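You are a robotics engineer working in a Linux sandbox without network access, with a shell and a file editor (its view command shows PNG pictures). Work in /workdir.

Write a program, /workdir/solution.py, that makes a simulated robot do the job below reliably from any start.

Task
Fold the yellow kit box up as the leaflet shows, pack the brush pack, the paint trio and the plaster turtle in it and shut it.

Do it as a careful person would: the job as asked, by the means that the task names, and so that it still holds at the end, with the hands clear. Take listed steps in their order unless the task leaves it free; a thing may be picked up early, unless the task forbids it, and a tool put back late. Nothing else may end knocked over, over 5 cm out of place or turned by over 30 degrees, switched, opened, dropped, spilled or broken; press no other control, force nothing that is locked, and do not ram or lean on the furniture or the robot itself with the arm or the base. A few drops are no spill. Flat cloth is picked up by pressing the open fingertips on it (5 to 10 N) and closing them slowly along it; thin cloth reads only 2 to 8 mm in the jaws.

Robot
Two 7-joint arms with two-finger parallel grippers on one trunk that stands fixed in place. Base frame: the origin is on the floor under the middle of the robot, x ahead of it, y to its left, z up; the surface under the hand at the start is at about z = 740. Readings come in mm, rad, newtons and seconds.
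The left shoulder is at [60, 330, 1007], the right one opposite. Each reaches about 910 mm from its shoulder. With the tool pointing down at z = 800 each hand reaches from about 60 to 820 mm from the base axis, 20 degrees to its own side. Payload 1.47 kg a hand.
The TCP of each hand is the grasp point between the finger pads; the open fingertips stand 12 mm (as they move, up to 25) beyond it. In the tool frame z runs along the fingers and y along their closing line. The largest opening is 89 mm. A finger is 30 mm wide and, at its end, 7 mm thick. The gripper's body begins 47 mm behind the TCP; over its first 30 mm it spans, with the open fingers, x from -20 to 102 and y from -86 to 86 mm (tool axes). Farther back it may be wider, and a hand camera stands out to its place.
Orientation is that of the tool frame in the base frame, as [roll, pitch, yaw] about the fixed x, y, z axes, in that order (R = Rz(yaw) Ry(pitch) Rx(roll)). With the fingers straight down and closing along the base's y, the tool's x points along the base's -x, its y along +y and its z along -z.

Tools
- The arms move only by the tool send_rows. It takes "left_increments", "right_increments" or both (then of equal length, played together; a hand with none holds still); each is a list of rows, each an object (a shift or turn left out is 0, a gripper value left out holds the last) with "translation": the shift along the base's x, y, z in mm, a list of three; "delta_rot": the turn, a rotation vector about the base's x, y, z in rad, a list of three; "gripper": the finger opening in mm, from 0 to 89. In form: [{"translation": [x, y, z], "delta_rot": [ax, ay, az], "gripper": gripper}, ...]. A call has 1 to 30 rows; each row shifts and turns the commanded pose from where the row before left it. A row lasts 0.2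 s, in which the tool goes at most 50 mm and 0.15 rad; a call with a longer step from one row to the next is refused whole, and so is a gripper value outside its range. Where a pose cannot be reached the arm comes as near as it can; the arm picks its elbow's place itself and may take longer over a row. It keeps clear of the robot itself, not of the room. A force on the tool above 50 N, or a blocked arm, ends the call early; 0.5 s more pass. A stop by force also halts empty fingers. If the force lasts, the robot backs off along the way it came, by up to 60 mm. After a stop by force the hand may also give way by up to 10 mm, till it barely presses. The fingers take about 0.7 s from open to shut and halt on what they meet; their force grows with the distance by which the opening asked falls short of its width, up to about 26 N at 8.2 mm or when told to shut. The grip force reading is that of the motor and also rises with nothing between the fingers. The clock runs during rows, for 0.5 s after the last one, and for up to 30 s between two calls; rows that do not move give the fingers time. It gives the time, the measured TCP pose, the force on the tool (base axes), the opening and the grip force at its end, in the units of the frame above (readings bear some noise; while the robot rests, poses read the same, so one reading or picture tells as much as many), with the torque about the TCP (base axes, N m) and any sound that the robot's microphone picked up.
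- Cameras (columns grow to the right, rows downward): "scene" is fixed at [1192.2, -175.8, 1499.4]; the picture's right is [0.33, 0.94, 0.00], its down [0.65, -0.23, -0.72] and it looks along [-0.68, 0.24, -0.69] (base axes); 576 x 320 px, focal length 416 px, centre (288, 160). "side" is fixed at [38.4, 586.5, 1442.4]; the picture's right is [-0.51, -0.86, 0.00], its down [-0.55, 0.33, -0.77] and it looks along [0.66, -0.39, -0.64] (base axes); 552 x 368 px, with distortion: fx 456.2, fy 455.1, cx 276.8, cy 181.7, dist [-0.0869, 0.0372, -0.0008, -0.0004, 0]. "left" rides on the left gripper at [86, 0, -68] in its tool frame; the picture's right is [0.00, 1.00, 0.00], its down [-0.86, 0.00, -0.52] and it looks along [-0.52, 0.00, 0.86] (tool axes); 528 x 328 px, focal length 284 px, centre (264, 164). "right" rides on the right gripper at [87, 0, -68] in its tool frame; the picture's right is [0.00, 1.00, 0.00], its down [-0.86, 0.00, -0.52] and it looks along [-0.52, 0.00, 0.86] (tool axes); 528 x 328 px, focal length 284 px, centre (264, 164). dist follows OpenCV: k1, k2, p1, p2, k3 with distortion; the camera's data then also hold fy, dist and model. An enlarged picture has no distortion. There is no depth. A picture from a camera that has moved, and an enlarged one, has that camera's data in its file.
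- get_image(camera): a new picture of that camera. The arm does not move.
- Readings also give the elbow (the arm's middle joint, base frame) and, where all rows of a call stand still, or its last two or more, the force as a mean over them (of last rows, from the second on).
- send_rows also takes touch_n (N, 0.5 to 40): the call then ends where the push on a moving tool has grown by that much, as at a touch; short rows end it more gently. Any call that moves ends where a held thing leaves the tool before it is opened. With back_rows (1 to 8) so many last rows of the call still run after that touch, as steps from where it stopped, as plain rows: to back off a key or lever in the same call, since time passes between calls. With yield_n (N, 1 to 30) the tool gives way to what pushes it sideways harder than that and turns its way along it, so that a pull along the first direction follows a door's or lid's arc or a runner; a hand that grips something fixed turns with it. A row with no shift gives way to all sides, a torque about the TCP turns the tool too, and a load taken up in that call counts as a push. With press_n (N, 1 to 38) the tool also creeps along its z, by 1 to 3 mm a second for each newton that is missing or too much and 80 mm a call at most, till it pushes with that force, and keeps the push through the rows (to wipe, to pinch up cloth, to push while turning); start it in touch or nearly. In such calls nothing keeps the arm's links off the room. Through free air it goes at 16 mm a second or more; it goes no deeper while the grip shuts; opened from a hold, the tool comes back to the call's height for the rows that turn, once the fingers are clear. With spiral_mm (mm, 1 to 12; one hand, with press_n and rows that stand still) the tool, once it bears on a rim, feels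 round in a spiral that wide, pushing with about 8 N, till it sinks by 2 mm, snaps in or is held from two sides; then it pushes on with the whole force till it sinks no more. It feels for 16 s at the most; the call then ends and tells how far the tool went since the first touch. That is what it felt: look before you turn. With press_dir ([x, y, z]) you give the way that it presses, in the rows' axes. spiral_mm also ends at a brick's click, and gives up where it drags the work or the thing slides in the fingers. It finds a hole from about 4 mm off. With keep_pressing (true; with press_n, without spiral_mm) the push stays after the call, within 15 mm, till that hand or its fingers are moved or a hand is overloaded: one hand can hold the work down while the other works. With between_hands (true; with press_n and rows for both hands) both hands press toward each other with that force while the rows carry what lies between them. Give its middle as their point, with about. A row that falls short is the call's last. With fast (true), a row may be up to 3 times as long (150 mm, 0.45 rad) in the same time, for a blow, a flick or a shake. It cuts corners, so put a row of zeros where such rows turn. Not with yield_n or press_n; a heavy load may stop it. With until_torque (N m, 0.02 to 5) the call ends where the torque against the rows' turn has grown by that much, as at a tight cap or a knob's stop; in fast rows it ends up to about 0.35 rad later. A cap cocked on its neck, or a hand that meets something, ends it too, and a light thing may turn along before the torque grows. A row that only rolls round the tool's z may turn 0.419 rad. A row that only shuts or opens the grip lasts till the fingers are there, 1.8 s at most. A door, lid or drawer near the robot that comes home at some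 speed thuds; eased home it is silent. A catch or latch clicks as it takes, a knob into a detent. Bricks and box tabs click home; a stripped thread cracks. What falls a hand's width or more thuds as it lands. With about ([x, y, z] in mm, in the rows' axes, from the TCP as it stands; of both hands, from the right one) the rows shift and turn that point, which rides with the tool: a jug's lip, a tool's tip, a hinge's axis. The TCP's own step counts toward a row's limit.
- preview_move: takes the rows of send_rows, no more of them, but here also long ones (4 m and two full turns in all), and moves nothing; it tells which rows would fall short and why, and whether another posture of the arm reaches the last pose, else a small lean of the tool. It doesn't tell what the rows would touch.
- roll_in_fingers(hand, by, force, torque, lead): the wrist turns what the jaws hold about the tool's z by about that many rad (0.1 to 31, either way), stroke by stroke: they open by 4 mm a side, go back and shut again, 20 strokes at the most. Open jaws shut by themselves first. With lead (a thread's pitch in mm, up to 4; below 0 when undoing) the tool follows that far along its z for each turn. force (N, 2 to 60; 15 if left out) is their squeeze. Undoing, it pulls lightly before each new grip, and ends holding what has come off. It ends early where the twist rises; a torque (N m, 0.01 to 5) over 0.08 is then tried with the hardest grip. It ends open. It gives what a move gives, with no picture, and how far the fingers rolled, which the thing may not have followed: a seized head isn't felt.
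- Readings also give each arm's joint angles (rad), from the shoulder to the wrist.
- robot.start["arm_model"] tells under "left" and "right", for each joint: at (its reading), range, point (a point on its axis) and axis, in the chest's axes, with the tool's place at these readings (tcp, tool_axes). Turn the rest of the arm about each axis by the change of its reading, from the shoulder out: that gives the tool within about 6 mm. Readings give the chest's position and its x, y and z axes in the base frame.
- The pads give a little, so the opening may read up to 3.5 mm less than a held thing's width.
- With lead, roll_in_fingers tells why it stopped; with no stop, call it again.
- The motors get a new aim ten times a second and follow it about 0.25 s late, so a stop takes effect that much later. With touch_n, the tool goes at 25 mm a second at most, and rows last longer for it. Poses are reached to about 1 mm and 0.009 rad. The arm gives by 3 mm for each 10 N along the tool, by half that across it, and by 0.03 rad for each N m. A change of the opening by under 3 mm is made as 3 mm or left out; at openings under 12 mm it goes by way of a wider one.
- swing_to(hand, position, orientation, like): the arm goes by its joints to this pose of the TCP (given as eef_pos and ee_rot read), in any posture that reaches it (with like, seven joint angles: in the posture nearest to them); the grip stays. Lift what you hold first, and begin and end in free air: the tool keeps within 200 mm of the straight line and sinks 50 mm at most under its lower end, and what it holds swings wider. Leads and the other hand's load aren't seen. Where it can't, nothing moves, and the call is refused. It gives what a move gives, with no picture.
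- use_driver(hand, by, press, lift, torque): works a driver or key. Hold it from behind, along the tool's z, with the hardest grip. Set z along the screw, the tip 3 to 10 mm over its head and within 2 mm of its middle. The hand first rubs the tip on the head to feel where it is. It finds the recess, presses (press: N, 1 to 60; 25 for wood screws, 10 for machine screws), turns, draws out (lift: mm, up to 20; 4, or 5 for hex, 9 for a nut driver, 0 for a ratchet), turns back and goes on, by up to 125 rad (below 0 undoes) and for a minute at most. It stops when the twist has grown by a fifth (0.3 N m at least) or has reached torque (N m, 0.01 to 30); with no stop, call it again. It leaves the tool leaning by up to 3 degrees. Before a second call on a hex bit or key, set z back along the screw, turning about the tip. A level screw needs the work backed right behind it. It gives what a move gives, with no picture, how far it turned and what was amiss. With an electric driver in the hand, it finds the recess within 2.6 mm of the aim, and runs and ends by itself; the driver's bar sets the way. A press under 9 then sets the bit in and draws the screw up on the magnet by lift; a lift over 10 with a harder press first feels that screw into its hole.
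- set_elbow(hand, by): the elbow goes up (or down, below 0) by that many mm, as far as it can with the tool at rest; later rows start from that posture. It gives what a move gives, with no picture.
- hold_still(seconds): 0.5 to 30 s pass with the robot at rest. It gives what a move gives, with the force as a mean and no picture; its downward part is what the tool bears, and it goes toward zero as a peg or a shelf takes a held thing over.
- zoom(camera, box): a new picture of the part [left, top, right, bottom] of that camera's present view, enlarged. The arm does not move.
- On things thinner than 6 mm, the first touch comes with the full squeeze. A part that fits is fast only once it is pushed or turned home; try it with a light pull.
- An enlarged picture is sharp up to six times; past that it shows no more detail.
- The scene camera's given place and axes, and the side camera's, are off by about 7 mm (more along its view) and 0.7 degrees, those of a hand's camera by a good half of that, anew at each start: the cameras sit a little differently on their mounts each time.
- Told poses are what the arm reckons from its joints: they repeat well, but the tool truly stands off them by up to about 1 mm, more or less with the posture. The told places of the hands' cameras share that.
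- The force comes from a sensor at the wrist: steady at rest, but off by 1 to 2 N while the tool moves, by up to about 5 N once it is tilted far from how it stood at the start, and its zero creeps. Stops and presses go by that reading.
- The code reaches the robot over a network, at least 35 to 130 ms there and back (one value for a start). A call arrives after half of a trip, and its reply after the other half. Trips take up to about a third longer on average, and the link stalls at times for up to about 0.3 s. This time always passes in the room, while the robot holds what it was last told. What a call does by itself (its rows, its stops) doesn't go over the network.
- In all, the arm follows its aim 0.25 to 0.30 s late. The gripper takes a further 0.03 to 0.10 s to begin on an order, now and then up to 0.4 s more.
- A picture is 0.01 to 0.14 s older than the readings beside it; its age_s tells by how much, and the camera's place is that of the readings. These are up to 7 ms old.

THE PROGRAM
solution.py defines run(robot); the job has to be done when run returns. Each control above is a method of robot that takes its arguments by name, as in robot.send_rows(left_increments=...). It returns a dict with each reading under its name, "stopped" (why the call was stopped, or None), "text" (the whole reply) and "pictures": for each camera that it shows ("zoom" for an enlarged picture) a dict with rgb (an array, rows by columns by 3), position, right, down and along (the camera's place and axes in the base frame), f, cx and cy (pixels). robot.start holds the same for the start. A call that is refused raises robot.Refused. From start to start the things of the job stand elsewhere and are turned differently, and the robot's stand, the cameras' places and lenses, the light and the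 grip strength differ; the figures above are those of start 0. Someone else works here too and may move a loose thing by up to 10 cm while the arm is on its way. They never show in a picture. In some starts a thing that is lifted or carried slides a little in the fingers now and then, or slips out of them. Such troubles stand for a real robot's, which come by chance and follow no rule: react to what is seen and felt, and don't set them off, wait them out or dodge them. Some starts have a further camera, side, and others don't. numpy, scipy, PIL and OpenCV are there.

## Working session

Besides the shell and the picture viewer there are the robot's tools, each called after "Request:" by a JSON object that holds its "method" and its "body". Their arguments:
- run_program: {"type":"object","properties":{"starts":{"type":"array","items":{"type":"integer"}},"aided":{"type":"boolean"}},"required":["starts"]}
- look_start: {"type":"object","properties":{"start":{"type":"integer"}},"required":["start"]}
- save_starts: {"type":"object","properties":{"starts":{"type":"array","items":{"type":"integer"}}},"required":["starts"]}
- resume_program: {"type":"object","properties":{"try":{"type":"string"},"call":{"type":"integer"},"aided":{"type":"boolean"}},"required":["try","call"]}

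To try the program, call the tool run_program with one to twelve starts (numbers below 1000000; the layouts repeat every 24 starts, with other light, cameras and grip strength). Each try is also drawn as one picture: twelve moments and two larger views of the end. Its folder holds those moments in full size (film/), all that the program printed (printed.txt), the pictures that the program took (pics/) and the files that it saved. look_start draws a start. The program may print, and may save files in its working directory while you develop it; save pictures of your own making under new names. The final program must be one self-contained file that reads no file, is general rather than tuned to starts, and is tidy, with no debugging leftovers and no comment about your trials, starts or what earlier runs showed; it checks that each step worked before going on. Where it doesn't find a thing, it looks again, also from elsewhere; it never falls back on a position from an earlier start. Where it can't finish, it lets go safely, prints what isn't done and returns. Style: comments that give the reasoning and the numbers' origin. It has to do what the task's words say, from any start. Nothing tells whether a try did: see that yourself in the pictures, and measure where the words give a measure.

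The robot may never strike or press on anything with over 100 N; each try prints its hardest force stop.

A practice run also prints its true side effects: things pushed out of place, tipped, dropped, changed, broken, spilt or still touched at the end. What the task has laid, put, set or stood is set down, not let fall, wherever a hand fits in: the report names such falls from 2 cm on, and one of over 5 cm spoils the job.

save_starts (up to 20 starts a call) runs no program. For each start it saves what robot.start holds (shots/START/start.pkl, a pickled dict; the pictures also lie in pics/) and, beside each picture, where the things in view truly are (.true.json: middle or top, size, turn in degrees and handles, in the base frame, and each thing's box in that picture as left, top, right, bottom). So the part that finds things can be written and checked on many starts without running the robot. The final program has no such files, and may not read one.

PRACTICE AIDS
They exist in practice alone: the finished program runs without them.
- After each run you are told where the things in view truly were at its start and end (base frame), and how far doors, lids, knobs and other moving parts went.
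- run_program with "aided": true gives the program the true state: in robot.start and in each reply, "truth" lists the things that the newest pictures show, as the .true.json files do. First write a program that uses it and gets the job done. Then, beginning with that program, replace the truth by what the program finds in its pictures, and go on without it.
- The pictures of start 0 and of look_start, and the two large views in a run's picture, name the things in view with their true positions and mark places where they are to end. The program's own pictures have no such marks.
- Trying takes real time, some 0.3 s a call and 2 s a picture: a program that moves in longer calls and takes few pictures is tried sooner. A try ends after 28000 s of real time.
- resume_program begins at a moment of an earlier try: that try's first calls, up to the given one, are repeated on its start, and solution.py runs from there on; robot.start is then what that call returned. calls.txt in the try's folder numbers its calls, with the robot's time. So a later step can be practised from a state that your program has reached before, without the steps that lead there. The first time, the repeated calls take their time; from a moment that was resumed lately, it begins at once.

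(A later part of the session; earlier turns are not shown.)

```bash
cd /workdir; cat p_see.py
```

```text
def mirrored(outline, sx, sy):
    return [(sx * X, sy * Y) for X, Y in outline]


def panels():
    """The flat blank: name -> (parent, a point on the crease, the way out from the crease, outline)."""
    def both(half):
        return half + mirrored(half, 1, -1)[::-1]
    ear = [(54.4, 88.5), (54.4, 131.5), (58, 135.3), (90.5, 135.3), (105, 111), (106.3, 88.5)]
    wing = [(-109.5, 82.5), (-111, 91), (-120, 105), (-134, 118), (-153, 129.4), (-188, 129.4), (-204.2, 82.5)]
    table = {'base': (None, (0, 0), (1, 0), both([(-52, 90.8), (52, 90.8)])),
             'front': ('base', (52, 0), (1, 0), both([(52, 88.5), (107.2, 88.5), (107.2, 10.5), (99, 6)])),
             'back': ('base', (-52, 0), (-1, 0), both([(-108.2, 88.5), (-52, 88.5)])),
             'lid': ('back', (-108.2, 0), (-1, 0), both([(-209.6, 82.5), (-108.2, 82.5)])),
             'tuck': ('lid', (-209.6, 0), (-1, 0), both([(-209.6, 78), (-240, 78), (-252, 73), (-260, 58)]))}
    for s in NAME:
        for name, parent, Y, outline in (
                ('front ear', 'front', 88.5, ear), ('back ear', 'back', 88.5, mirrored(ear, -1, 1)), ('wing', 'lid', 82.5, wing),
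                ('outer', 'base', 90.8, [(-52, 90.8), (52, 90.8), (52, 146.8), (-52, 146.8)]),
                ('top', ('outer', s), 146.8, [(-49.5, 146.8), (49.5, 146.8), (49.5, 151.7), (-49.5, 151.7)]),
                ('inner', ('top', s), 151.7, [(-49.3, 151.7), (49.3, 151.7), (46.7, 205.3), (-46.7, 205.3)])):
            table[name, s] = parent, (0, s * Y), (0, s), mirrored(outline, 1, s)
    return table


PANELS = panels()


def folded(angles):
    """The corners of each panel in the box's frame, with the creases at these angles."""
    placed, parts = {None: (np.eye(3), np.array([0, 0, CARD / 2]))}, []
    for name, (parent, crease, out, outline) in PANELS.items():
        R, t = placed[parent]
        bend = cv2.Rodrigues(np.radians(angles.get(name, 0.)) * np.array([out[1], -out[0], 0.]))[0]
        pivot = np.array([*crease, 0.])
        R, t = placed[name] = R @ bend, t + R @ (pivot - bend @ pivot)
        parts.append(np.array(outline) @ R[:, :2].T + t)
    return parts


def ring(X, Y, Z, a, b=None):
    t = np.arange(0, 360, 30)
    return np.c_[X + a * cos(t), Y + (b or a) * sin(t), np.full(12, Z)]


def ball(X, Y, Z, a, b, c):
    return np.vstack([ring(X, Y, Z + c * sin(t), a * cos(t), b * cos(t)) for t in (-35, 0, 35, 70)])


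BRUSH, PAINT, TURTLE = 'brush pack', 'paint trio', 'plaster turtle'
SOLIDS = {BRUSH: [np.array([(X, Y, Z) for X in (-57.5, 57.5) for Y in (-11, 11) for Z in (0, 16)])],
          PAINT: [np.vstack([ring(X, 0, 0, 10), ring(X, 0, 18, 11)]) for X in (-26, 0, 26)],
          TURTLE: [ball(0, 0, 8, 22, 19, 11), ball(27.5, 0, 7, 7.5, 6.5, 6)]
          + [ball(X, Y, 4, 6, 6, 4) for X in (-13, 13) for Y in (-18, 18)]}


class View:
    """A picture of a hand's camera, sorted into colours."""

    def __init__(self, side, picture, fix):
        self.side, self.picture = side, picture
        self.correct(fix)
        rgb = picture['rgb'].astype(np.float32)
        self.warmth = 2 * rgb[..., 0] - rgb[..., 1] - rgb[..., 2]
        R, G, B = cv2.split(cv2.GaussianBlur(rgb, (0, 0), .7) + 4)
        r, b = np.log(R / G), np.log(B / G)
        self.lit = lit = R + G + B > 130
        self.yellow = lit & (b < -.6) & (r > .02) & (r < .55)
        self.table = lit & (r + b < -.2) & (r < -.05) & (r > -.5) & (b > -.45) & (b < .02)
        self.blue = lit & (b > .3) & (r < -.25)
        self.red = lit & (r > .65)
        self.green = lit & (r < -.55) & (b < -.25)
        shade = np.median(G[self.table]) if self.table.sum() > 500 else 110
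        self.card = np.float32(1.3 * self.yellow - .7 * self.table - .3 * lit)
        self.white = (np.abs(r + b) < .3) & (r > -.12) & (r < .2) & (R > 1.1 * shade)

    def correct(self, fix):
        axes = np.column_stack([self.picture[k] for k in ('right', 'down', 'along')])
        self.eye, self.axes = self.picture['position'] + axes @ fix[:3], axes @ Rot.from_rotvec(np.radians(fix[3:])).as_matrix()
        self.f, self.centre = self.picture['f'], np.array([self.picture['cx'], self.picture['cy']]) - .5

    def project(self, points):
        p = (points - self.eye) @ self.axes
        return self.centre + self.f * p[..., :2] / np.maximum(p[..., 2:], 10)

    def cast(self, pixel, Z):
        ray = self.axes @ np.r_[(pixel - self.centre) / self.f, 1]
        return self.eye + ray * (TABLE + Z - self.eye[2]) / min(ray[2], -1e-6)

    def sample(self, image, pixels, blend=cv2.INTER_LINEAR):
        return cv2.remap(image.astype(np.float32), pixels.astype(np.float32), None, blend, borderValue=np.nan)

    def silhouette(self, parts):
        mask = np.zeros(self.warmth.shape, np.uint8)
        for part in parts:
            cv2.fillConvexPoly(mask, cv2.convexHull(np.int32(self.project(part) * 16)), 1, shift=4)
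        return mask

    def stray(self, parts):
        """How much of the card's place in the picture shows the bare table."""
        inside = cv2.erode(self.silhouette(parts), np.ones((5, 5))) > 0
        return (inside & self.table).sum() / (inside.sum() + 2000)

    def edges(self, parts, reach):
        """Where the card's outline truly runs: (which rim points, the way outward in the picture, the pixels found)."""
        points, along, _ = rim(parts)
        pixels = self.project(points)
        normal = (self.project(points + along) - pixels)[:, ::-1] * [1, -1]
        normal /= np.linalg.norm(normal, axis=1, keepdims=True) + 1e-9

        def across(image, offsets):
            return self.sample(image, pixels[:, None] + normal[:, None] * np.asarray(offsets)[..., None])
        covered = across(self.silhouette(parts), [-5, -2.5, 2.5, 5])
        sign = np.where(covered[:, :2].sum(1) == 2, 1, -1)
        outline = np.abs(covered @ [1, 1, -1, -1]) == 2
        normal *= sign[:, None]
        offsets = np.arange(-reach, reach + .1, .5)
        drop = across(self.warmth, offsets - 1) - across(self.warmth, offsets + 1)
        drop = np.nan_to_num(drop)
        weight = np.maximum(drop - .6 * drop.max(1, keepdims=True), 0) * (np.abs(offsets - offsets[drop.argmax(1), None]) < 2)
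        at = weight @ offsets / (weight.sum(1) + 1e-9)
        yellow = across(self.yellow, at[:, None] + [-3, 3])
        good = outline & (drop.max(1) > 40) & (np.abs(at) < reach - .7) & (yellow[:, 0] > .5) & (yellow[:, 1] < .5)
        return good, normal[good], (pixels + normal * at[:, None])[good]


def rim_weights():
    """Points every 5 mm along the panels' edges, as weights on their corners; likewise the edges' and the faces' directions."""
    rows, first = [], 0
    total = sum(len(p[3]) for p in PANELS.values())
    for *_, outline in PANELS.values():
        corner = np.eye(total)[first:first + len(outline)]
        first += len(outline)
        for i in range(len(outline)):
            length = np.linalg.norm(np.subtract(outline[i], outline[i - 1]))
            for d in np.arange(3, length - 2.5, 5):
                along = (corner[i] - corner[i - 1]) / length
                rows.append([corner[i - 1] + d * along, along, corner[i] - corner.mean(0)])
    return np.swapaxes(rows, 0, 1)


RIM = rim_weights()


def rim(parts):
    points, along, out = RIM @ np.vstack(parts)
    face = np.cross(along, out)
    return points, along, face / np.linalg.norm(face, axis=1, keepdims=True)


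def placed(parts, pose, Z=0):
    R = Rot.from_euler('z', pose[2], degrees=True).as_matrix()
    return [part @ R.T + [pose[0], pose[1], TABLE + Z] for part in parts]


def climb(score, x, steps, rounds):
    """Raise score(x) one number at a time, in steps that are halved from round to round."""
    x, best = np.array(x, float), score(x)
    for k in range(rounds):
        for _ in range(8):
            before = best
            for step in np.diag(steps)[np.nonzero(steps)] / 2 ** k:
                for trial in (x + step, x - step):
                    value = score(trial)
                    if value > best:
                        x, best = trial, value
                        break
            if best == before:
                break
    return x, best


def fit_edges(views, parts_of, x, slack, fixes_of=None, reaches=(7, 4, 3)):
    """Least squares on the card's outline; x may leave its first value by about `slack`. Gives x, its errors and the edge count."""
    first = x = np.array(x, float)
    for reach in reaches:
        def prepare(x):
            if fixes_of:
                for view in views:
                    view.correct(fixes_of(x)[view.side])
            return parts_of(x)
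        parts = prepare(x)
        found = [view.edges(parts, reach) for view in views]

        def misfit(x):
            points, _, face = rim(prepare(x))
            out = []
            for view, (good, normal, pixels) in zip(views, found):
                faces = [((view.project(points[good] + k * CARD * face[good]) - pixels) * normal).sum(1) for k in (-.5, .5)]
                out.append(np.maximum(*faces))
            out = np.concatenate(out)
            return np.r_[.5 * out / (1 + (out / (reach / 4)) ** 2) ** .45, (x - first) / slack]
        fit = least_squares(misfit, x, diff_step=None, method='trf', x_scale=slack, max_nfev=12)
        x = fit.x
    prepare(x)
    return x, np.sqrt(np.diag(np.linalg.inv(fit.jac.T @ fit.jac))), fit.fun[:-len(x)]


CELL = 4
GRID = np.dstack([*np.meshgrid(np.arange(150, 1100., CELL), np.arange(-700, 700., CELL)), np.full((350, 238), TABLE)])


def plan(views, colour):
    """Which cells of the table some view shows in this colour."""
    return np.any([view.sample(getattr(view, colour), view.project(GRID)) > .5 for view in views], axis=0)


def footprint(parts, origin=GRID[0, 0, :2], size=GRID.shape[:2]):
    mask = np.zeros(size, np.uint8)
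    for part in parts:
        cv2.fillConvexPoly(mask, cv2.convexHull(np.int32((part[:, :2] - origin) / CELL * 16)), 1, shift=4)
    return mask


def find_blank(views):
    """The pose of the flat blank, by trying every heading; None if too little of it shows."""
    evidence = np.float32(plan(views, 'yellow')) - plan(views, 'table')
    evidence, best = np.pad(evidence, 70), (0, None)
    for yaw in range(-180, 180, 3):
        shape = np.float32(footprint(placed(folded({}), (0, 0, yaw)), -70 * CELL, (141, 141)))
        _, score, _, (column, row) = cv2.minMaxLoc(cv2.matchTemplate(evidence, shape, cv2.TM_CCORR) / shape.sum())
        best = max(best, (score, (*GRID[row, column, :2], yaw)), key=lambda b: b[0])
    return best[1] if best[0] > .6 else None


def find_thing(view, name, Z=0):
    """Where the thing may lie in this view: a list of (how well its shape fits, its pose), the best first."""
    seed, own, least, most = {BRUSH: (view.blue, view.blue, 700, 7000), TURTLE: (view.white, view.white, 900, 4000),
                              PAINT: (view.red, view.red | view.white | view.green, 50, 900)}[name]
    evidence = np.float32(own) - view.table - (view.yellow if name != PAINT else 0)
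    _, _, stats, centres = cv2.connectedComponentsWithStats(cv2.morphologyEx(np.uint8(seed), cv2.MORPH_CLOSE, np.ones((3, 3))))
    found = []
    for (*_, count), centre in zip(stats[1:], centres[1:]):
        spot = view.cast(centre, Z + 12)
        area = count * ((spot - view.eye) @ view.axes[:, 2] / view.f) ** 2
        if not least < area < most or np.linalg.norm(spot - view.eye) > 900:
            continue

        def score(pose):
            return cv2.sumElems(evidence * view.silhouette(placed(SOLIDS[name], pose, Z)))[0]
        lead = 26 if name == PAINT else 0
        starts = [(*(spot[:2] + turn2([lead, 0], yaw)), yaw) for yaw in range(0, 180 if name == BRUSH else 360, 15)]
        starts = sorted((climb(score, pose, [4, 4, 6], 1) for pose in starts), key=lambda c: -c[1])[:3]
        pose, best = max((climb(score, pose, [2, 2, 4], 3) for pose, _ in starts), key=lambda c: c[1])
        # A true thing stands by itself: the table or the card shows all round it.
        shape = view.silhouette(placed(SOLIDS[name], pose, Z))
        around = cv2.dilate(shape, np.ones((15, 15))) > cv2.dilate(shape, np.ones((5, 5)))
        if around.any():
            apart = np.where(view.lit, view.table | view.yellow, .6)[around].mean()
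            found.append((best / shape.sum() * apart ** 2, Frame(*pose)))
    return sorted(found, key=lambda f: -f[0])
```

```bash
cd /workdir; cat p_look.py
```

```text
SHOULDER = {s: np.array([60., s * 330]) for s in NAME}
MIDDLE = np.array([-42., 0.])
SURVEY = [(470, 280, 330, 0, (-22, 0)), (620, 300, 300, 0, (-40, 0)), (540, 230, 330, 90, (0, -8))]
GOOD_FIT = {BRUSH: .45, PAINT: .35, TURTLE: .6}


def within_reach(s, way):
    """Lean the hand back toward its shoulder where it must: upright it reaches 720 mm, and 4.6 mm more for each degree."""
    out = way[:2] - SHOULDER[s]
    distance = np.linalg.norm(out)
    needed = np.clip((distance - 705 + .25 * max(way[2] - TABLE - 70, 0)) / 4.6, -90, 25)
    way[4:6] -= out / distance * max(needed + way[4:6] @ out / distance, 0)
    return way


def grown(mask, mm):
    return cv2.distanceTransform(np.uint8(mask == 0), cv2.DIST_L2, 3) * CELL <= mm


class Watcher:
    """Keeps track of the table, the box and the things, by the hands' cameras."""

    def __init__(self, robot):
        self.robot, self.arms = robot, Arms(robot)
        self.fix = {s: np.zeros(6) for s in NAME}
        self.box, self.bent, self.locked, self.things = None, {}, {}, {}

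    def note(self, *a):
        pass

    def view(self, s):
        return View(s, self.robot.get_image(camera=NAME[s])['pictures'][NAME[s]], self.fix[s])

    def survey(self, aside=0):
        views = []
        for X, Y, *rest in SURVEY:
            self.arms.both({s: [ROOM.way(s, X - aside / 2, Y + aside, *rest, 89)] for s in NAME})
            views += [self.view(s) for s in NAME]
        return views

    def take_bearings(self):
        a = self.arms
        for s in NAME:
            a.swing(s, ROOM.way(s, *SURVEY[0], 89))
        for aside in (0, 60, 120):
            far = self.survey(aside)
            pose = find_blank(far)
            if pose is not None and self.calibrate(far, pose):
                break
        else:
            raise Trouble('the flat blank was not found')
        for name in SOLIDS:
            self.spot(name, far) or self.search(name)
        self.map_table(far)
        self.note('bearings', self.fix, self.edge, self.foot)

    def calibrate(self, far, pose):
        """Fit the blank's pose together with the cameras' errors of mounting; near views tell a shift from a turn."""
        a, views, middle = self.arms, list(far), Frame(*pose).out(MIDDLE)
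        a.both({s: [ROOM.way(s, 450, 400, 260, 45, (0, 10), 89)] for s in NAME})
        for s in NAME:
            for Z, az in ((170, 75), (120, -20)):
                a.move(s, within_reach(s, Frame(*middle).way(s, 10 * cos(az), 10 * sin(az), Z, az, (-8, 12), 89)))
                views.append(self.view(s))
            a.move(s, ROOM.way(s, 450, 400, 200, 20, (0, 10), 89))
        flat = folded({})
        x = fit_edges(views, lambda x: placed(flat, x), np.r_[pose, np.zeros(12)], np.r_[30, 30, 10, [4, 4, 4, .4, .4, .4] * 2],
                      lambda x: {LEFT: x[3:9], RIGHT: x[9:]}, (12, 7, 4, 3))[0]
        self.box, self.fix = Frame(*x[:3]), {LEFT: x[3:9], RIGHT: x[9:]}
        self.note('calibrated', [view.stray(placed(flat, x)) for view in views])
        return all(view.stray(placed(flat, x)) < .02 for view in views)

    def map_table(self, views):
        """Find the table's free part, its near edge and the foot of what stands behind the work."""
        green = plan(views, 'table')
        known = self.box_cells() | np.any([self.thing_cells(name) for name in self.things], axis=0)
        self.free = cv2.morphologyEx(np.uint8(green | grown(known, 20)), cv2.MORPH_CLOSE, np.ones((5, 5))) > 0
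        xs, ys = GRID[0, :, 0], GRID[:, 0, 1]
        solid = cv2.morphologyEx(np.uint8(green), cv2.MORPH_OPEN, np.ones((3, 3)))
        self.edge = np.percentile(xs[solid[np.abs(ys) < 500].argmax(1)], 35) - CELL / 2
        self.free[:, xs < self.edge] = False
        behind = ~self.free[np.abs(ys) < 240].all(0) & (xs > self.edge + 200)
        self.foot = xs[behind].min(initial=xs[-1])

    def box_cells(self):
        return footprint(placed(folded({**self.bent, **self.locked}), (*self.box.xy, self.box.yaw))) > 0

    def thing_cells(self, name):
        return footprint(placed(SOLIDS[name], (*self.things[name].xy, self.things[name].yaw))) > 0

    def spot(self, name, views):
        """Take the thing's place from the view that shows it best; False if none does."""
        found = [f for view in views for f in find_thing(view, name) if f[0] > GOOD_FIT[name]]
        if found:
            self.things[name] = max(found, key=lambda f: f[0])[1]
        self.note('spot', name, [(round(f[0], 2), f[1].xy, round(f[1].yaw)) for f in found][:3])
        return bool(found)

    def search(self, name):
        for s in NAME:
            self.arms.move(s, within_reach(s, self.arms.raised(s, z=240)))
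        if not any(self.spot(name, self.survey(aside)) for aside in (0, 100, -80)):
            raise Trouble(f'the {name} was not found')
        self.arms.both({s: [self.rest(s)] for s in NAME})

    def rest(self, s):
        return ROOM.way(s, 430, 380, 230, 0, (0, 20), 0)

    def look_down(self):
        """See the flat blank with both hands."""
        above = Frame(*self.box.out(MIDDLE))
        self.arms.both({s: [within_reach(s, above.way(s, 0, 140, 200, 0, (-15, 5), 89))] for s in NAME})
        self.fit_box([self.view(s) for s in NAME])

    def look(self, s, *doubtful, X=0):
        """See the box from the side."""
        self.arms.move(s, within_reach(s, self.box.way(s, X, 170, 220, 90, g=89)))
        self.fit_box([self.view(s)], doubtful)

    def look_in(self, s, *doubtful):
        """See the box from above its front wall."""
        self.arms.move(s, self.box.way(s, 0, 70, 235, 0, (0, 10), 89))
        view = self.view(s)
        self.fit_box([view], doubtful)
        return view

    def fit_box(self, views, doubtful=()):
        """Fit the box's pose and the angles of its bent creases; the doubtful ones may stand at any angle."""
        creases = list({**dict.fromkeys(doubtful), **self.bent})
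        x = first = np.r_[self.box.xy, self.box.yaw, [self.bent.get(name, 0) for name in creases]]

        def parts_of(x):
            return placed(folded({**dict(zip(creases, x[3:])), **self.locked}), x)

        def score(x):
            parts = parts_of(x)
            return sum(cv2.sumElems(view.card * view.silhouette(parts))[0] for view in views) - np.abs(x - first)[3:].sum()

        def settle(x):
            x = climb(score, x, [8, 8, 4] + [0] * len(creases), 2)[0]
            for unit in np.eye(len(x))[3:3 + len(doubtful)]:
                x = max([x] + [x + unit * (t - x @ unit) for t in range(0, 171, 10)], key=score)
            x = climb(score, x, [4, 4, 2] + [16] * len(creases), 3)[0]
            return x, max(view.stray(parts_of(x)) for view in views)
        x, stray = settle(x)
        if stray > .03:
            # It may have been moved: try all places within 12 cm.
            shifts = [np.r_[dx, dy, turn, np.zeros(len(creases))] for dx in range(-120, 121, 20) for dy in range(-120, 121, 20)
                      for turn in range(-45, 46, 15)]
            x, stray = min((x, stray), settle(first + max(shifts, key=lambda d: score(first + d))), key=lambda c: c[1])
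        coarse = x
        x, error, misfit = fit_edges(views, parts_of, x, np.r_[5, 5, 3, [8] * len(creases)])
        self.box, self.bent = Frame(*x[:2], wrap(x[2])), dict(zip(creases, x[3:]))
        self.note('seen', views, first, doubtful, coarse, error, len(misfit), stray)
```

```bash
cd /workdir; cat p_fold.py
```

```text
UP = np.eye(8)[2]
TILT = 18
SPOTS = [((0, 125), (0, -125)), ((78, 110), (-162, -103)), ((78, -110), (-162, 103)), ((82, 0), (-232, 0))]


class Folder(Watcher):
    """Sets the box up."""

    def hold(self, s, X=0, Y=130, lean=48, via=60, force=26):
        """Pin the blank to the table with the shut fingers, till `unhold`."""
        a, b = self.arms, self.box
        way = b.way(s, X, Y, CARD + 6.5 * sin(lean), 0, (0, lean))
        a.move(s, b.way(s, X, Y + 30, via, 0, (0, lean)), way + 9 * UP)
        self.press(s, way, force)

    def hold_inside(self, s):
        a = self.arms
        way = self.box.way(s, 8, 50, CARD + 15 * sin(14), 90, (4, 14))
        a.move(s, self.box.way(s, 20, 110, 110, 90, (4, 14)), self.box.way(s, 12, 55, 75, 90, (4, 14)), way + 9 * UP)
        self.press(s, way, 26)

    def leave_inside(self, s):
        self.unhold(s)
        self.arms.move(s, self.box.way(s, 12, 55, 80, 90, (4, 14)), self.box.way(s, 30, 170, 120, 60, (0, 25)))

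    def press(self, s, way, force):
        a = self.arms
        # The arm gives way outward as it presses; aiming back toward the shoulder keeps the push upright.
        out = way[:2] - SHOULDER[s]
        push = np.r_[-.36 * out / np.linalg.norm(out), -1]
        a.move(s, way, way + np.r_[force / 4 * push, np.zeros(5)], step=9)
        a.now = self.robot.send_rows(**{NAME[s] + '_increments': [{}] * 4}, press_n=force, keep_pressing=True,
                                     press_dir=(push / np.linalg.norm(push)).tolist())
        self.note('hold', a.read(s, 'wrist_force'), a.measured(s)[:3] - way[:3])

    def unhold(self, s):
        a = self.arms
        a.now = self.robot.send_rows(**{NAME[s] + '_increments': [{'translation': [0, 0, 12]}] * 2})
        a.resync(s)

    def align(self):
        """Bring the blank square before the robot, its lid toward it and the tuck 20 mm in from the table's edge."""
        goal, meant = Frame(max(self.edge + 280, 535), 0, 0), None
        for _ in range(12):
            self.look_down()
            off = goal.into(self.box.xy)
            if -8 < off[0] < 10 and abs(off[1]) < 25 and abs(self.box.yaw) < 5:
                return
            now = np.r_[self.box.out(MIDDLE), self.box.yaw]
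            if abs(now[2]) < 25:
                move = np.r_[goal.out(MIDDLE), 0] - now
            else:
                move = np.r_[self.pivot(), 0] - now
                move[2] *= np.linalg.norm(move[:2]) < 40
            if meant is not None:
                # The arms give and the fingertips creep: allow for what the last stroke fell short by.
                short = np.r_[meant[:2] - now[:2], wrap(meant[2] - now[2])]
                move += np.clip(short, [-10, -10, -5], [10, 10, 5]) * (short * move > 0)
            self.stroke(now[:2] + move[:2], move[2])
            meant = np.r_[self.box.out(MIDDLE), self.box.yaw]
        raise Trouble('the blank does not come square')

    def pivot(self):
        """Where the blank, 226 mm in radius, has room to turn."""
        return np.array([min(self.edge + 190, self.foot - 250), 0])

    def stroke(self, goal, want):
        """Slide the blank's middle to `goal` and turn it by as much of `want` as one stroke of two fingertips can."""
        a, b, choices = self.arms, self.box, []
        start = b.out(MIDDLE)
        for pair in SPOTS + [p[::-1] for p in SPOTS]:
            across = b.out(pair[0]) - b.out(pair[1])
            axis = wrap(np.degrees(np.arctan2(across[1], across[0])) - 90)
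            turn = np.clip(axis + want, -55, 55) - axis
            lines = [np.array([start + t * (goal - start) + turn2(spot - MIDDLE, b.yaw + t * turn) for t in np.linspace(0, 1, 9)])
                     for spot in pair]
            overhang = max(self.edge + 15 - np.min(lines, axis=(0, 1))[0], 0)
            if abs(axis) <= 55:
                choices.append((abs(want - turn) + .05 * max(abs(axis), abs(axis + turn)) + 10 * overhang, turn, lines))
        _, turn, lines = min(choices, key=lambda c: c[0])
        ways = {}
        for s, line in zip((LEFT, RIGHT), lines):
            back = np.clip((np.linalg.norm(line - SHOULDER[s], axis=1).max() - 600) / 7, 0, 25)
            touch = CARD + 13 * sin(back) + 6.5 * sin(15)
            ways[s] = [np.array([*p, TABLE + touch - 4.5, 0, -back, s * 15, 0, 0]) for p in line]
        a.both({s: [w[0] + 110 * UP, w[0] + 14 * UP] for s, w in ways.items()})
        a.both({s: w[:1] for s, w in ways.items()}, step=9)
        self.note('press', a.read(LEFT, 'wrist_force'), a.read(RIGHT, 'wrist_force'), turn)
        a.both({s: w[1:] for s, w in ways.items()}, step=11)
        a.both({s: [w[-1] + 12 * UP, w[-1] + 110 * UP] for s, w in ways.items()})
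        self.box = Frame(*(goal - turn2(MIDDLE, b.yaw + turn)), b.yaw + turn)
        self.note('stroke', self.box.xy, self.box.yaw)

    def pry(self, s, way, L):
        """Lift the free edge of a flat flap of length L by friction, till its crease keeps it off the table.

        way(r, z, lean, tilt) places the middle of a pad's lower edge, r from the crease and z over the table.
        """
        a = self.arms

        def corner(r, z):
            return way(r, z + 14.7 * sin(TILT), 4, TILT)
        origin = corner(0, 0)[:3]
        outward = corner(1, 0)[:3] - origin
        away = origin[:2] - SHOULDER[s]
        rise = 2.2 * outward[:2] @ away / np.linalg.norm(away)
        a.move(s, corner(L + 6, 90), corner(L + 6, 10))
        a.resync(s)
        a.move(s, corner(L + 6, -1.5), step=8)
        low = a.measured(s)[2] - origin[2]
        self.note('down', low, a.read(s, 'wrist_force'))
        a.move(s, corner(L + 1, low - 2), corner(L - 5.5, low - 2 - rise), step=4)
        off = np.clip((a.measured(s)[:3] - origin) @ outward - L, -2.5, 2.5)
        self.note('at edge', off, a.read(s, 'wrist_force'))
        arc = [(t, L - 6.5 + t / 26) for t in (0, 0, 2, 4, 6, 9, 12, 15, 19, 24, 30, 38, 48, 58)]
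        a.move(s, *[corner(off + r * cos(t), r * sin(t) + low - rise - 1.5 * (t == 0)) for t, r in arc])
        self.note('lifting', a.read(s, 'wrist_force'))
        a.move(s, corner(L * cos(50) + 8, L * sin(58) + 4), corner(L + 10, 34))

    def stand(self, s, way, L, depth):
        """Push a pried flap up to 78 degrees, with the pad behind it `depth` mm below its edge."""
        arc = [way(L + 8, 4, 4)]
        for t in (12, 20, 30, 40, 50, 60, 70, 78):
            h = 7 + (depth - 7) * np.clip((t - 30) / 48, 0, 1)
            lean = min(4 + t / 4, 12)
            arc.append(way((L - 1.5) * cos(t) - h * sin(lean) + sin(t), 1 + L * sin(t) - h * cos(lean), lean))
        self.arms.move(s, *arc)
        self.note('stood', self.arms.read(s, 'wrist_force'))

    def wait(self, seconds):
        self.arms.now = self.robot.hold_still(seconds=seconds)
        self.arms.heard += self.arms.now.get('heard', '')

    def overbend(self, s, way):
        """Hold a long wall at 154 degrees, whatever the arm gives; way(t) puts the fingertip on the wall at t degrees."""
        a, t = self.arms, 154
        along = way(155)[:3] - way(154)[:3]
        for _ in range(3):
            a.move(s, way(t), step=6)
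            missing = (way(153)[:3] - a.measured(s)[:3]) @ along / (along @ along)
            self.note('over', missing, a.read(s, 'wrist_force'))
            if missing < 1.5:
                break
            t += min(missing, 3)
        self.wait(5)
        self.note('overbent', a.read(s, 'wrist_force'))

    def take_flap(self, s, crease, way, L, depth, pinch, X):
        """Raise a flap and pinch it as a handle; pinch(g) places the fingers on it."""
        a = self.arms
        for _ in range(4):
            self.look(s, crease, X=X)
            if self.bent[crease] < 18:
                self.pry(s, way, L)
            else:
                a.move(s, way(L + 12, 90, 4), way(L + 12, 15, 4))
            self.stand(s, way, L, depth)
            a.move(s, *[pinch(g) for g in (38, 22, 6, 0, 0, 0)])
            self.note('pinched', a.read(s, 'wrist_force'), a.read(s, 'grip_width'))
            if a.read(s, 'grip_width') > CARD / 2:
                return
            a.move(s, pinch(30), pinch(50), pinch(50) + 70 * UP)
        raise Trouble('a flap does not come up from the table')

    def work_x(self):
        """Where the box is folded: in easy reach, and with room for the hand's camera before whatever stands behind."""
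        return max(min(510, self.foot - 230), self.edge + 55)

    def back_wall(self):
        a, s = self.arms, RIGHT

        def tuck(r, z, lean, tilt=0):
            return self.box.way(s, -209.6 - r, 0, z, 90, (-lean, tilt), 60, -1)

        def carry(t, g=0):
            # Back wall and lid stand t degrees over the table; the fingertips are 25 mm from the tuck's crease.
            flap = 78 + t / 7
            X = -52 - 157.6 * cos(t) - 25 * cos(flap) - 1
            return self.box.way(s, X, 0, 1 + 157.6 * sin(t) + 25 * sin(flap), 90, (flap - 90, 0), g, -1)
        a.move(s, self.box.way(s, -110, 200, 200, 45, g=89))
        self.hold(LEFT, -135, 30, 40, 100, 28)
        self.take_flap(s, 'tuck', tuck, 50.3, 25, lambda g: carry(0, g), -110)
        self.unhold(LEFT)
        a.move(LEFT, self.box.way(LEFT, -110, 170, 50, 0, (0, 45)))
        self.box = Frame(self.work_x(), 0, 0)
        a.both({s: [carry(8)], LEFT: [self.box.way(LEFT, 15, 170, 50, 0, (0, 45))]}, step=25)
        self.hold(LEFT, 15, via=30)
        self.note('pulled', a.read(s, 'wrist_force'))
        a.move(s, *[carry(t) for t in range(16, 121, 8)])
        self.wait(4)
        self.note('taut', a.read(s, 'wrist_force'))
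        a.move(s, *[carry(t) for t in range(110, 69, -8)], carry(68, 40) * [1, 1, 1, 1, 1, 1, 1, 0], carry(68, 40) + 40 * UP)
        self.note('let go', a.read(s, 'wrist_force'))
        a.move(s, a.raised(s, z=225))
        self.bent.update(back=58, lid=0, tuck=5)
        self.look(s, 'back', X=-40)
        self.expect('back', 30)

    def expect(self, crease, least):
        if self.bent[crease] < least:
            raise Trouble(f'the crease {crease} stands at {self.bent[crease]:.0f} degrees only')

    def pry_front(self):
        a, s = self.arms, RIGHT
        self.unhold(LEFT)
        self.hold(LEFT, 5, 35, 48, 70, 28)
        self.look(s, 'front', X=20)
        for _ in range(4):
            if self.bent['front'] > 14:
                break
            a.move(s, self.box.way(s, 100, 20, 150, 90, g=50))
            self.pry(s, lambda r, z, lean, tilt: self.box.way(s, 52 + r, 9, z, 90, (lean, tilt), 50, 1), 55)
            a.move(s, self.box.way(s, 90, 40, 150, 90, g=50))
            self.look(s, 'front', X=20)
        self.expect('front', 14)
        self.unhold(LEFT)
        a.move(LEFT, self.box.way(LEFT, 5, 100, 70, 0, (0, 48)))

    def behind(self, s, end, t, r=44):
        # The narrow side of the shut fingers is on the wall's outside, r from its crease, beside the thumb notch.
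        return self.box.way(s, end * (67 + r * cos(t)), 30, r * sin(t) - cos(t) - 1.6, 0, (end * np.clip(50 - t / 2, 10, 10 + 12 * (end < 0)), 0))

    def seat(self, s):
        a, b = self.arms, self.box
        a.move(s, b.way(s, 95, 120, 90), self.behind(s, 1, 60, 80), self.behind(s, 1, 60), self.behind(s, 1, 80))
        a.move(s, self.behind(s, 1, 96), step=8)
        self.note('seat front', a.read(s, 'wrist_force'))
        a.move(s, self.behind(s, 1, 70), self.behind(s, 1, 70, 90), b.way(s, 40, 200, 140), b.way(s, -140, 200, 140), self.behind(s, -1, 60, 150), self.behind(s, -1, 75, 142))
        a.move(s, self.behind(s, -1, 97, 142), step=15)
        self.note('seat back', a.read(s, 'wrist_force'))
        a.move(s, self.behind(s, -1, 65, 142), b.way(s, -130, 200, 140), b.way(s, 0, 220, 120))
        self.note('seated')

    def long_walls(self):
        a, s = self.arms, RIGHT

        def push(end, t, r=44):
            return self.behind(s, end, t, r)
        self.hold(LEFT, 0, 138, via=50)
        self.look(s)
        b = self.box
        a.move(s, push(-1, 90, 240), push(-1, 55, 275), push(-1, 35, 230), push(-1, 38, 170), push(-1, 45, 142))
        self.note('behind', a.read(s, 'wrist_force'))
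        a.move(s, *[push(-1, t, 142) for t in range(54, 135, 8)], push(-1, 134, 100), push(-1, 138, 60), push(-1, 140))
        self.overbend(s, lambda t: push(-1, t))
        a.move(s, push(-1, 138, 60), push(-1, 130, 100), *[push(-1, t, 142) for t in range(122, 69, -13)], push(-1, 75, 250))
        self.note('back done', a.read(s, 'wrist_force'))
        a.move(s, b.way(s, 30, 30, 235), b.way(s, 70, 30, 130), push(1, 30, 75), push(1, 5, 62))
        a.move(s, *[push(1, t, r) for t, r in ((8, 52), (20, 48), (35, 45))], *[push(1, t) for t in range(50, 141, 15)], step=15)
        self.overbend(s, lambda t: push(1, t))
        a.move(s, *[push(1, t) for t in range(140, 79, -15)], push(1, 80) + 70 * UP)
        self.note('front done')
        self.bent.update(front=88, back=88)
        self.look(s, 'front', 'back')
        self.expect('front', 70)
        self.expect('back', 70)
        self.unhold(LEFT)
        a.move(LEFT, b.way(LEFT, 0, 170, 110, 30, (0, 30)))

    def ears(self, s):
        self.hold_inside(-s)
        self.look(s)
        a, b = self.arms, self.box
        a.move(s, b.way(s, 0, 200, 130, 40, (0, 30)))
        for end in (-1, 1):
            def way(X, Y, back, Z=13):
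                return b.way(s, end * X, Y, Z, 0, (end * back, 53))
            a.move(s, way(45, 175, 0, 50), way(100, 165, 14, 20), way(98, 128, 14))
            arc = [way(68, 131, 14), way(47, 127, 14), way(30, 113, 8), way(11, 95, 0), way(11, 80, 0), way(15, 66, 0), way(26, 57, min(0, 8 * end))]
            a.move(s, *arc, step=15)
            self.note('ear', end, a.read(s, 'wrist_force'))
            self.wait(3)
            a.move(s, *arc[-2:2:-1], way(11, 135, 0, 35))
            self.note('   let go')
        self.note('ears')
        a.move(s, b.way(s, 10, 180, 110, 30, (0, 30)))
        ears = ('front ear', s), ('back ear', s)
        self.bent.update(dict.fromkeys(ears, 90))
        self.look(s, *ears)
        for ear in ears:
            self.expect(ear, 60)

    def side_wall(self, s):
        a = self.arms

        def way(Y, Z, lean, g, tilt=5):
            return self.box.way(s, 8, Y, Z, 0, (tilt, lean), g, -1)

        def flap(r, z, lean, tilt=5):
            return way(151.7 + r, z, lean, 50, tilt)

        def carry(t, g=0):
            # The outer wall stands t degrees over the table, the inner one d.
            d = 76 + 14 * t / 90
            mid = t + (d - t) / 5
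            return way(91.8 + 56 * cos(t) + 4.9 * cos(mid), 1 + 56 * sin(t) + 4.9 * sin(mid), 90 - d, g)
        self.take_flap(s, ('inner', s), flap, 53.6, 42, lambda g: carry(10, g), 0)
        b = self.box
        a.move(s, *[carry(t) for t in range(20, 91, 10)])
        self.note('outer up', a.read(s, 'wrist_force'))
        a.move(s, *[carry(90, g) for g in (15, 30, 45, 60, 75)])
        self.note('open', a.read(s, 'wrist_force'))
        for Y, Z, lean in ((86, 69, 5), (80, 66, 10), (74, 62, 15), (68, 57, 20), (63, 50, 20), (59, 42, 20), (57, 34, 20)):
            a.move(s, way(Y, Z, lean, 75))
            self.note('over', Y, a.read(s, 'wrist_force'))
        self.wait(2)
        a.move(s, way(58, 60, 22, 85), way(75, 85, 26, 85), way(105, 85, 30, 85), way(135, 62, 35, 85), way(148, 40, 35, 85), way(135, 22, 35, 85))
        self.note('behind', a.read(s, 'wrist_force'))
        a.move(s, *[way(90.8 + 46 * cos(t) + sin(t), 1 + 46 * sin(t) - cos(t), 35 + t / 9, 85) for t in (40, 60, 75, 90)], step=15)
        self.note('upright', a.read(s, 'wrist_force'))
        a.move(s, way(91.8, 48, 47, 68), way(91.8, 48, 47, 50), step=15)
        self.note('narrow', a.read(s, 'wrist_force'))
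        a.move(s, way(91.8, 46, 22, 42), way(91.8, 39, 5, 34), way(91.8, 29, 0, 26), step=8)
        self.note('rolled', a.read(s, 'wrist_force'))

        def palm(Z, g):
            return b.way(s, -26, 91.8, Z, 0, (37, 0), g, -1)
        a.move(s, palm(31, 26), palm(33, 20), palm(35, 14), palm(35, 14), step=12)
        self.note('tilted', a.read(s, 'wrist_force'))
        a.heard = ''
        Z = 6
        for g in (14, 14, 0, 0, 12, 12, 0, 0, 12, 12, 0, 0, 12, 12):
            w = palm(Z, g)
            w[:2] -= (22 - Z) * .2 * (w[:2] - SHOULDER[s]) / np.linalg.norm(w[:2] - SHOULDER[s])
            a.move(s, *[w] * 7, step=8)
            self.note('palm', Z, g, a.read(s, 'wrist_force'), a.read(s, 'grip_width'), a.heard)
            if a.heard.count('click') >= 2:
                break
            Z = max(Z - np.clip((32 - a.read(s, 'wrist_force')[2]) / 2, -3, 5), -14)
        w[6] = 12
        a.move(s, w + 4 * UP, w + 4 * UP, w + 8 * UP)
        a.move(s, palm(28, 12), step=10)
        a.move(s, *[b.way(s, -26, 88.3, 28, 0, (37, 0), 26)] * 2, b.way(s, 5, 88.3, 85, 0, (20, 0), 26))
        self.note('locked', a.heard)
        if 'click' not in a.heard:
            raise Trouble('a side wall does not lock')
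        for crease in ('outer', 'top', 'inner', 'front ear', 'back ear'):
            self.bent.pop((crease, s), None)
            self.locked[crease, s] = 90
        a.move(s, b.way(s, 20, 130, 140, 40, (10, 10), 50))
        self.look(s)

    def pinch_wing(self, s):
        """Hold the upright lid from the side, across the wing's crease."""
        def way(out, g):
            return self.box.way(s, -53, 72 + out * sin(60), 110 + out * cos(60), 90, (0, 60), g)
        self.arms.move(s, way(110, 40), way(75, 40), way(0, 40), *[way(0, g) for g in (20, 0, 0, 0)])
        self.note('wing held', self.arms.read(s, 'wrist_force'), self.arms.read(s, 'grip_width'))
        return [way(0, 20), way(0, 40), way(0, 40), way(90, 40)]

    def on_tuck(self, s, t, r, g=60):
        # The front fingertip is on the tuck, r from its crease, and the tuck is bent by t degrees.
        X = -53 + r * sin(t) - cos(t) - 6.5 * np.clip(2 * cos(t), 0, 1) + 1.5 * (t > 170)
        return self.box.way(s, X, 8, 158.4 + r * cos(t) + 4 * sin(t) + (t > 170), 90, (0, 15), g, 1)

    def bend_tuck(self, s, start, r):
        a = self.arms
        first = self.on_tuck(s, start, r)
        a.move(s, np.r_[first[:2], TABLE + 235, first[3:]], first)
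        a.move(s, *[self.on_tuck(s, t, r, min(60, 195 - t * 1.2)) for t in np.linspace(start, 135, (135 - start) // 10)], step=15)
        self.note('tuck bent', a.read(s, 'wrist_force'))

    def leave_tuck(self, s):
        a = self.arms
        a.move(s, *[self.on_tuck(s, t, 36) for t in (120, 105, 90, 70, 45)], self.on_tuck(s, 45, 36) + 40 * UP)
        self.note('tuck free', a.read(s, 'wrist_force'))

    def hold_wall(self, s):
        def way(Z, g):
            return self.box.way(s, 15, 88.3, Z, 0, (34, 0), g)
        a = self.arms
        a.move(s, self.box.way(s, 45, 150, 110, 0, (30, 15), 30), self.box.way(s, 38, 88.3, 78, 0, (34, 0), 30), way(39, 30), *[way(39, g) for g in (15, 0, 0, 0)])
        self.box = Frame(max(min(485, self.work_x()), self.edge + 45), self.box.xy[1], 0)
        a.move(s, way(39, 0), way(35, 0), step=15)
        self.note('wall held', a.read(s, 'wrist_force'), a.read(s, 'grip_width'))
        return [way(38, 0), way(38, 20), way(38, 30), way(38, 30), self.box.way(s, 36, 88.3, 66, 0, (34, 0), 30),
                self.box.way(s, 56, 90, 74, 0, (34, 12), 30), self.box.way(s, 60, 180, 100, 0, (30, 20), 30)]

    def wing(self, s):
        a, b = self.arms, self.box

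        def way(X, Y, back, Z=100):
            return b.way(s, -1 - X, Y - 6, Z, 0, (-back, 53))
        a.move(s, way(20, 210, 0, 130), way(100, 175, 14), way(98, 128, 14))
        arc = [way(68, 131, 14), way(47, 127, 14), way(30, 113, 8), way(11, 95, 0), way(11, 80, 0), way(15, 66, 0), way(28, 58, -8)]
        a.move(s, *arc, step=15)
        self.note('wing', a.read(s, 'wrist_force'))
        self.wait(3)
        a.move(s, *arc[-2:2:-1], way(5, 150, 0, 120))
        self.note('   let go')

    def shut(self, s, release):
        a, b = self.arms, self.box

        def vee(t, bend):
            # The lid is t degrees from upright, the tuck bent by `bend`; a fingertip is on each, 28 mm from their crease.
            v = 180 - bend
            lean, deep = t - v / 2, 28 * cos(v / 2) - 4
            return b.way(s, -52 + 101.4 * sin(t) - deep * sin(lean), 22, 57.5 + 101.4 * cos(t) - deep * cos(lean),
                         90 + lean / 7.5, (lean, 15), 56 * sin(v / 2) + 2)

        def top(t, lean, g):
            return b.way(s, -52 + 73 * sin(t) - cos(t), 22, 62 + 73 * cos(t), 90 + lean / 7.5, (lean, 15), g, -1)
        first = vee(0, 60)
        first[3:6] = vee(0, 120)[3:6]
        first = b.way(s, -60, 22, 185, 86, (-30, 15), 60)
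        a.move(s, b.way(s, -70, 150, 215, 60, (-10, 25), 60), b.way(s, -75, 22, 215, 86, (-30, 15), 60))

        def front(t, g):
            return b.way(s, -52 + 28 * sin(t) - cos(t), 22, 159.4 + 28 * cos(t) + 3, 86, (-30, 15), g, 1)
        a.move(s, front(40, 60), front(60, 56), front(80, 48), front(95, 41), front(110, 36), step=10)
        self.note('tuck bent', a.read(s, 'wrist_force'))
        a.at[s] = a.at[s] * [1, 1, 1, 1, 1, 1, 1, 0]
        for t in range(0, 34, 11):
            a.move(s, vee(t, 122), step=10)
            self.note('vee', t, a.read(s, 'wrist_force'))
        a.move(-s, *release)
        for t in (40, 46, 52, 59, 65, 71):
            a.move(s, vee(t, 122), step=8)
            self.note('vee', t, a.read(s, 'wrist_force'))
        a.move(s, top(72, 38, 32), top(73, 22, 48), top(75, 5, 60), step=10)
        self.note('opened', a.read(s, 'wrist_force'))
        for t in (80, 85, 89, 92, 95, 98):
            a.move(s, top(t, -5, 60), step=6)
            self.note('top', t, a.read(s, 'wrist_force'))
        self.wait(4)
        a.move(s, a.raised(s, 15), a.raised(s, 100))
        self.note('shut', a.heard)
```

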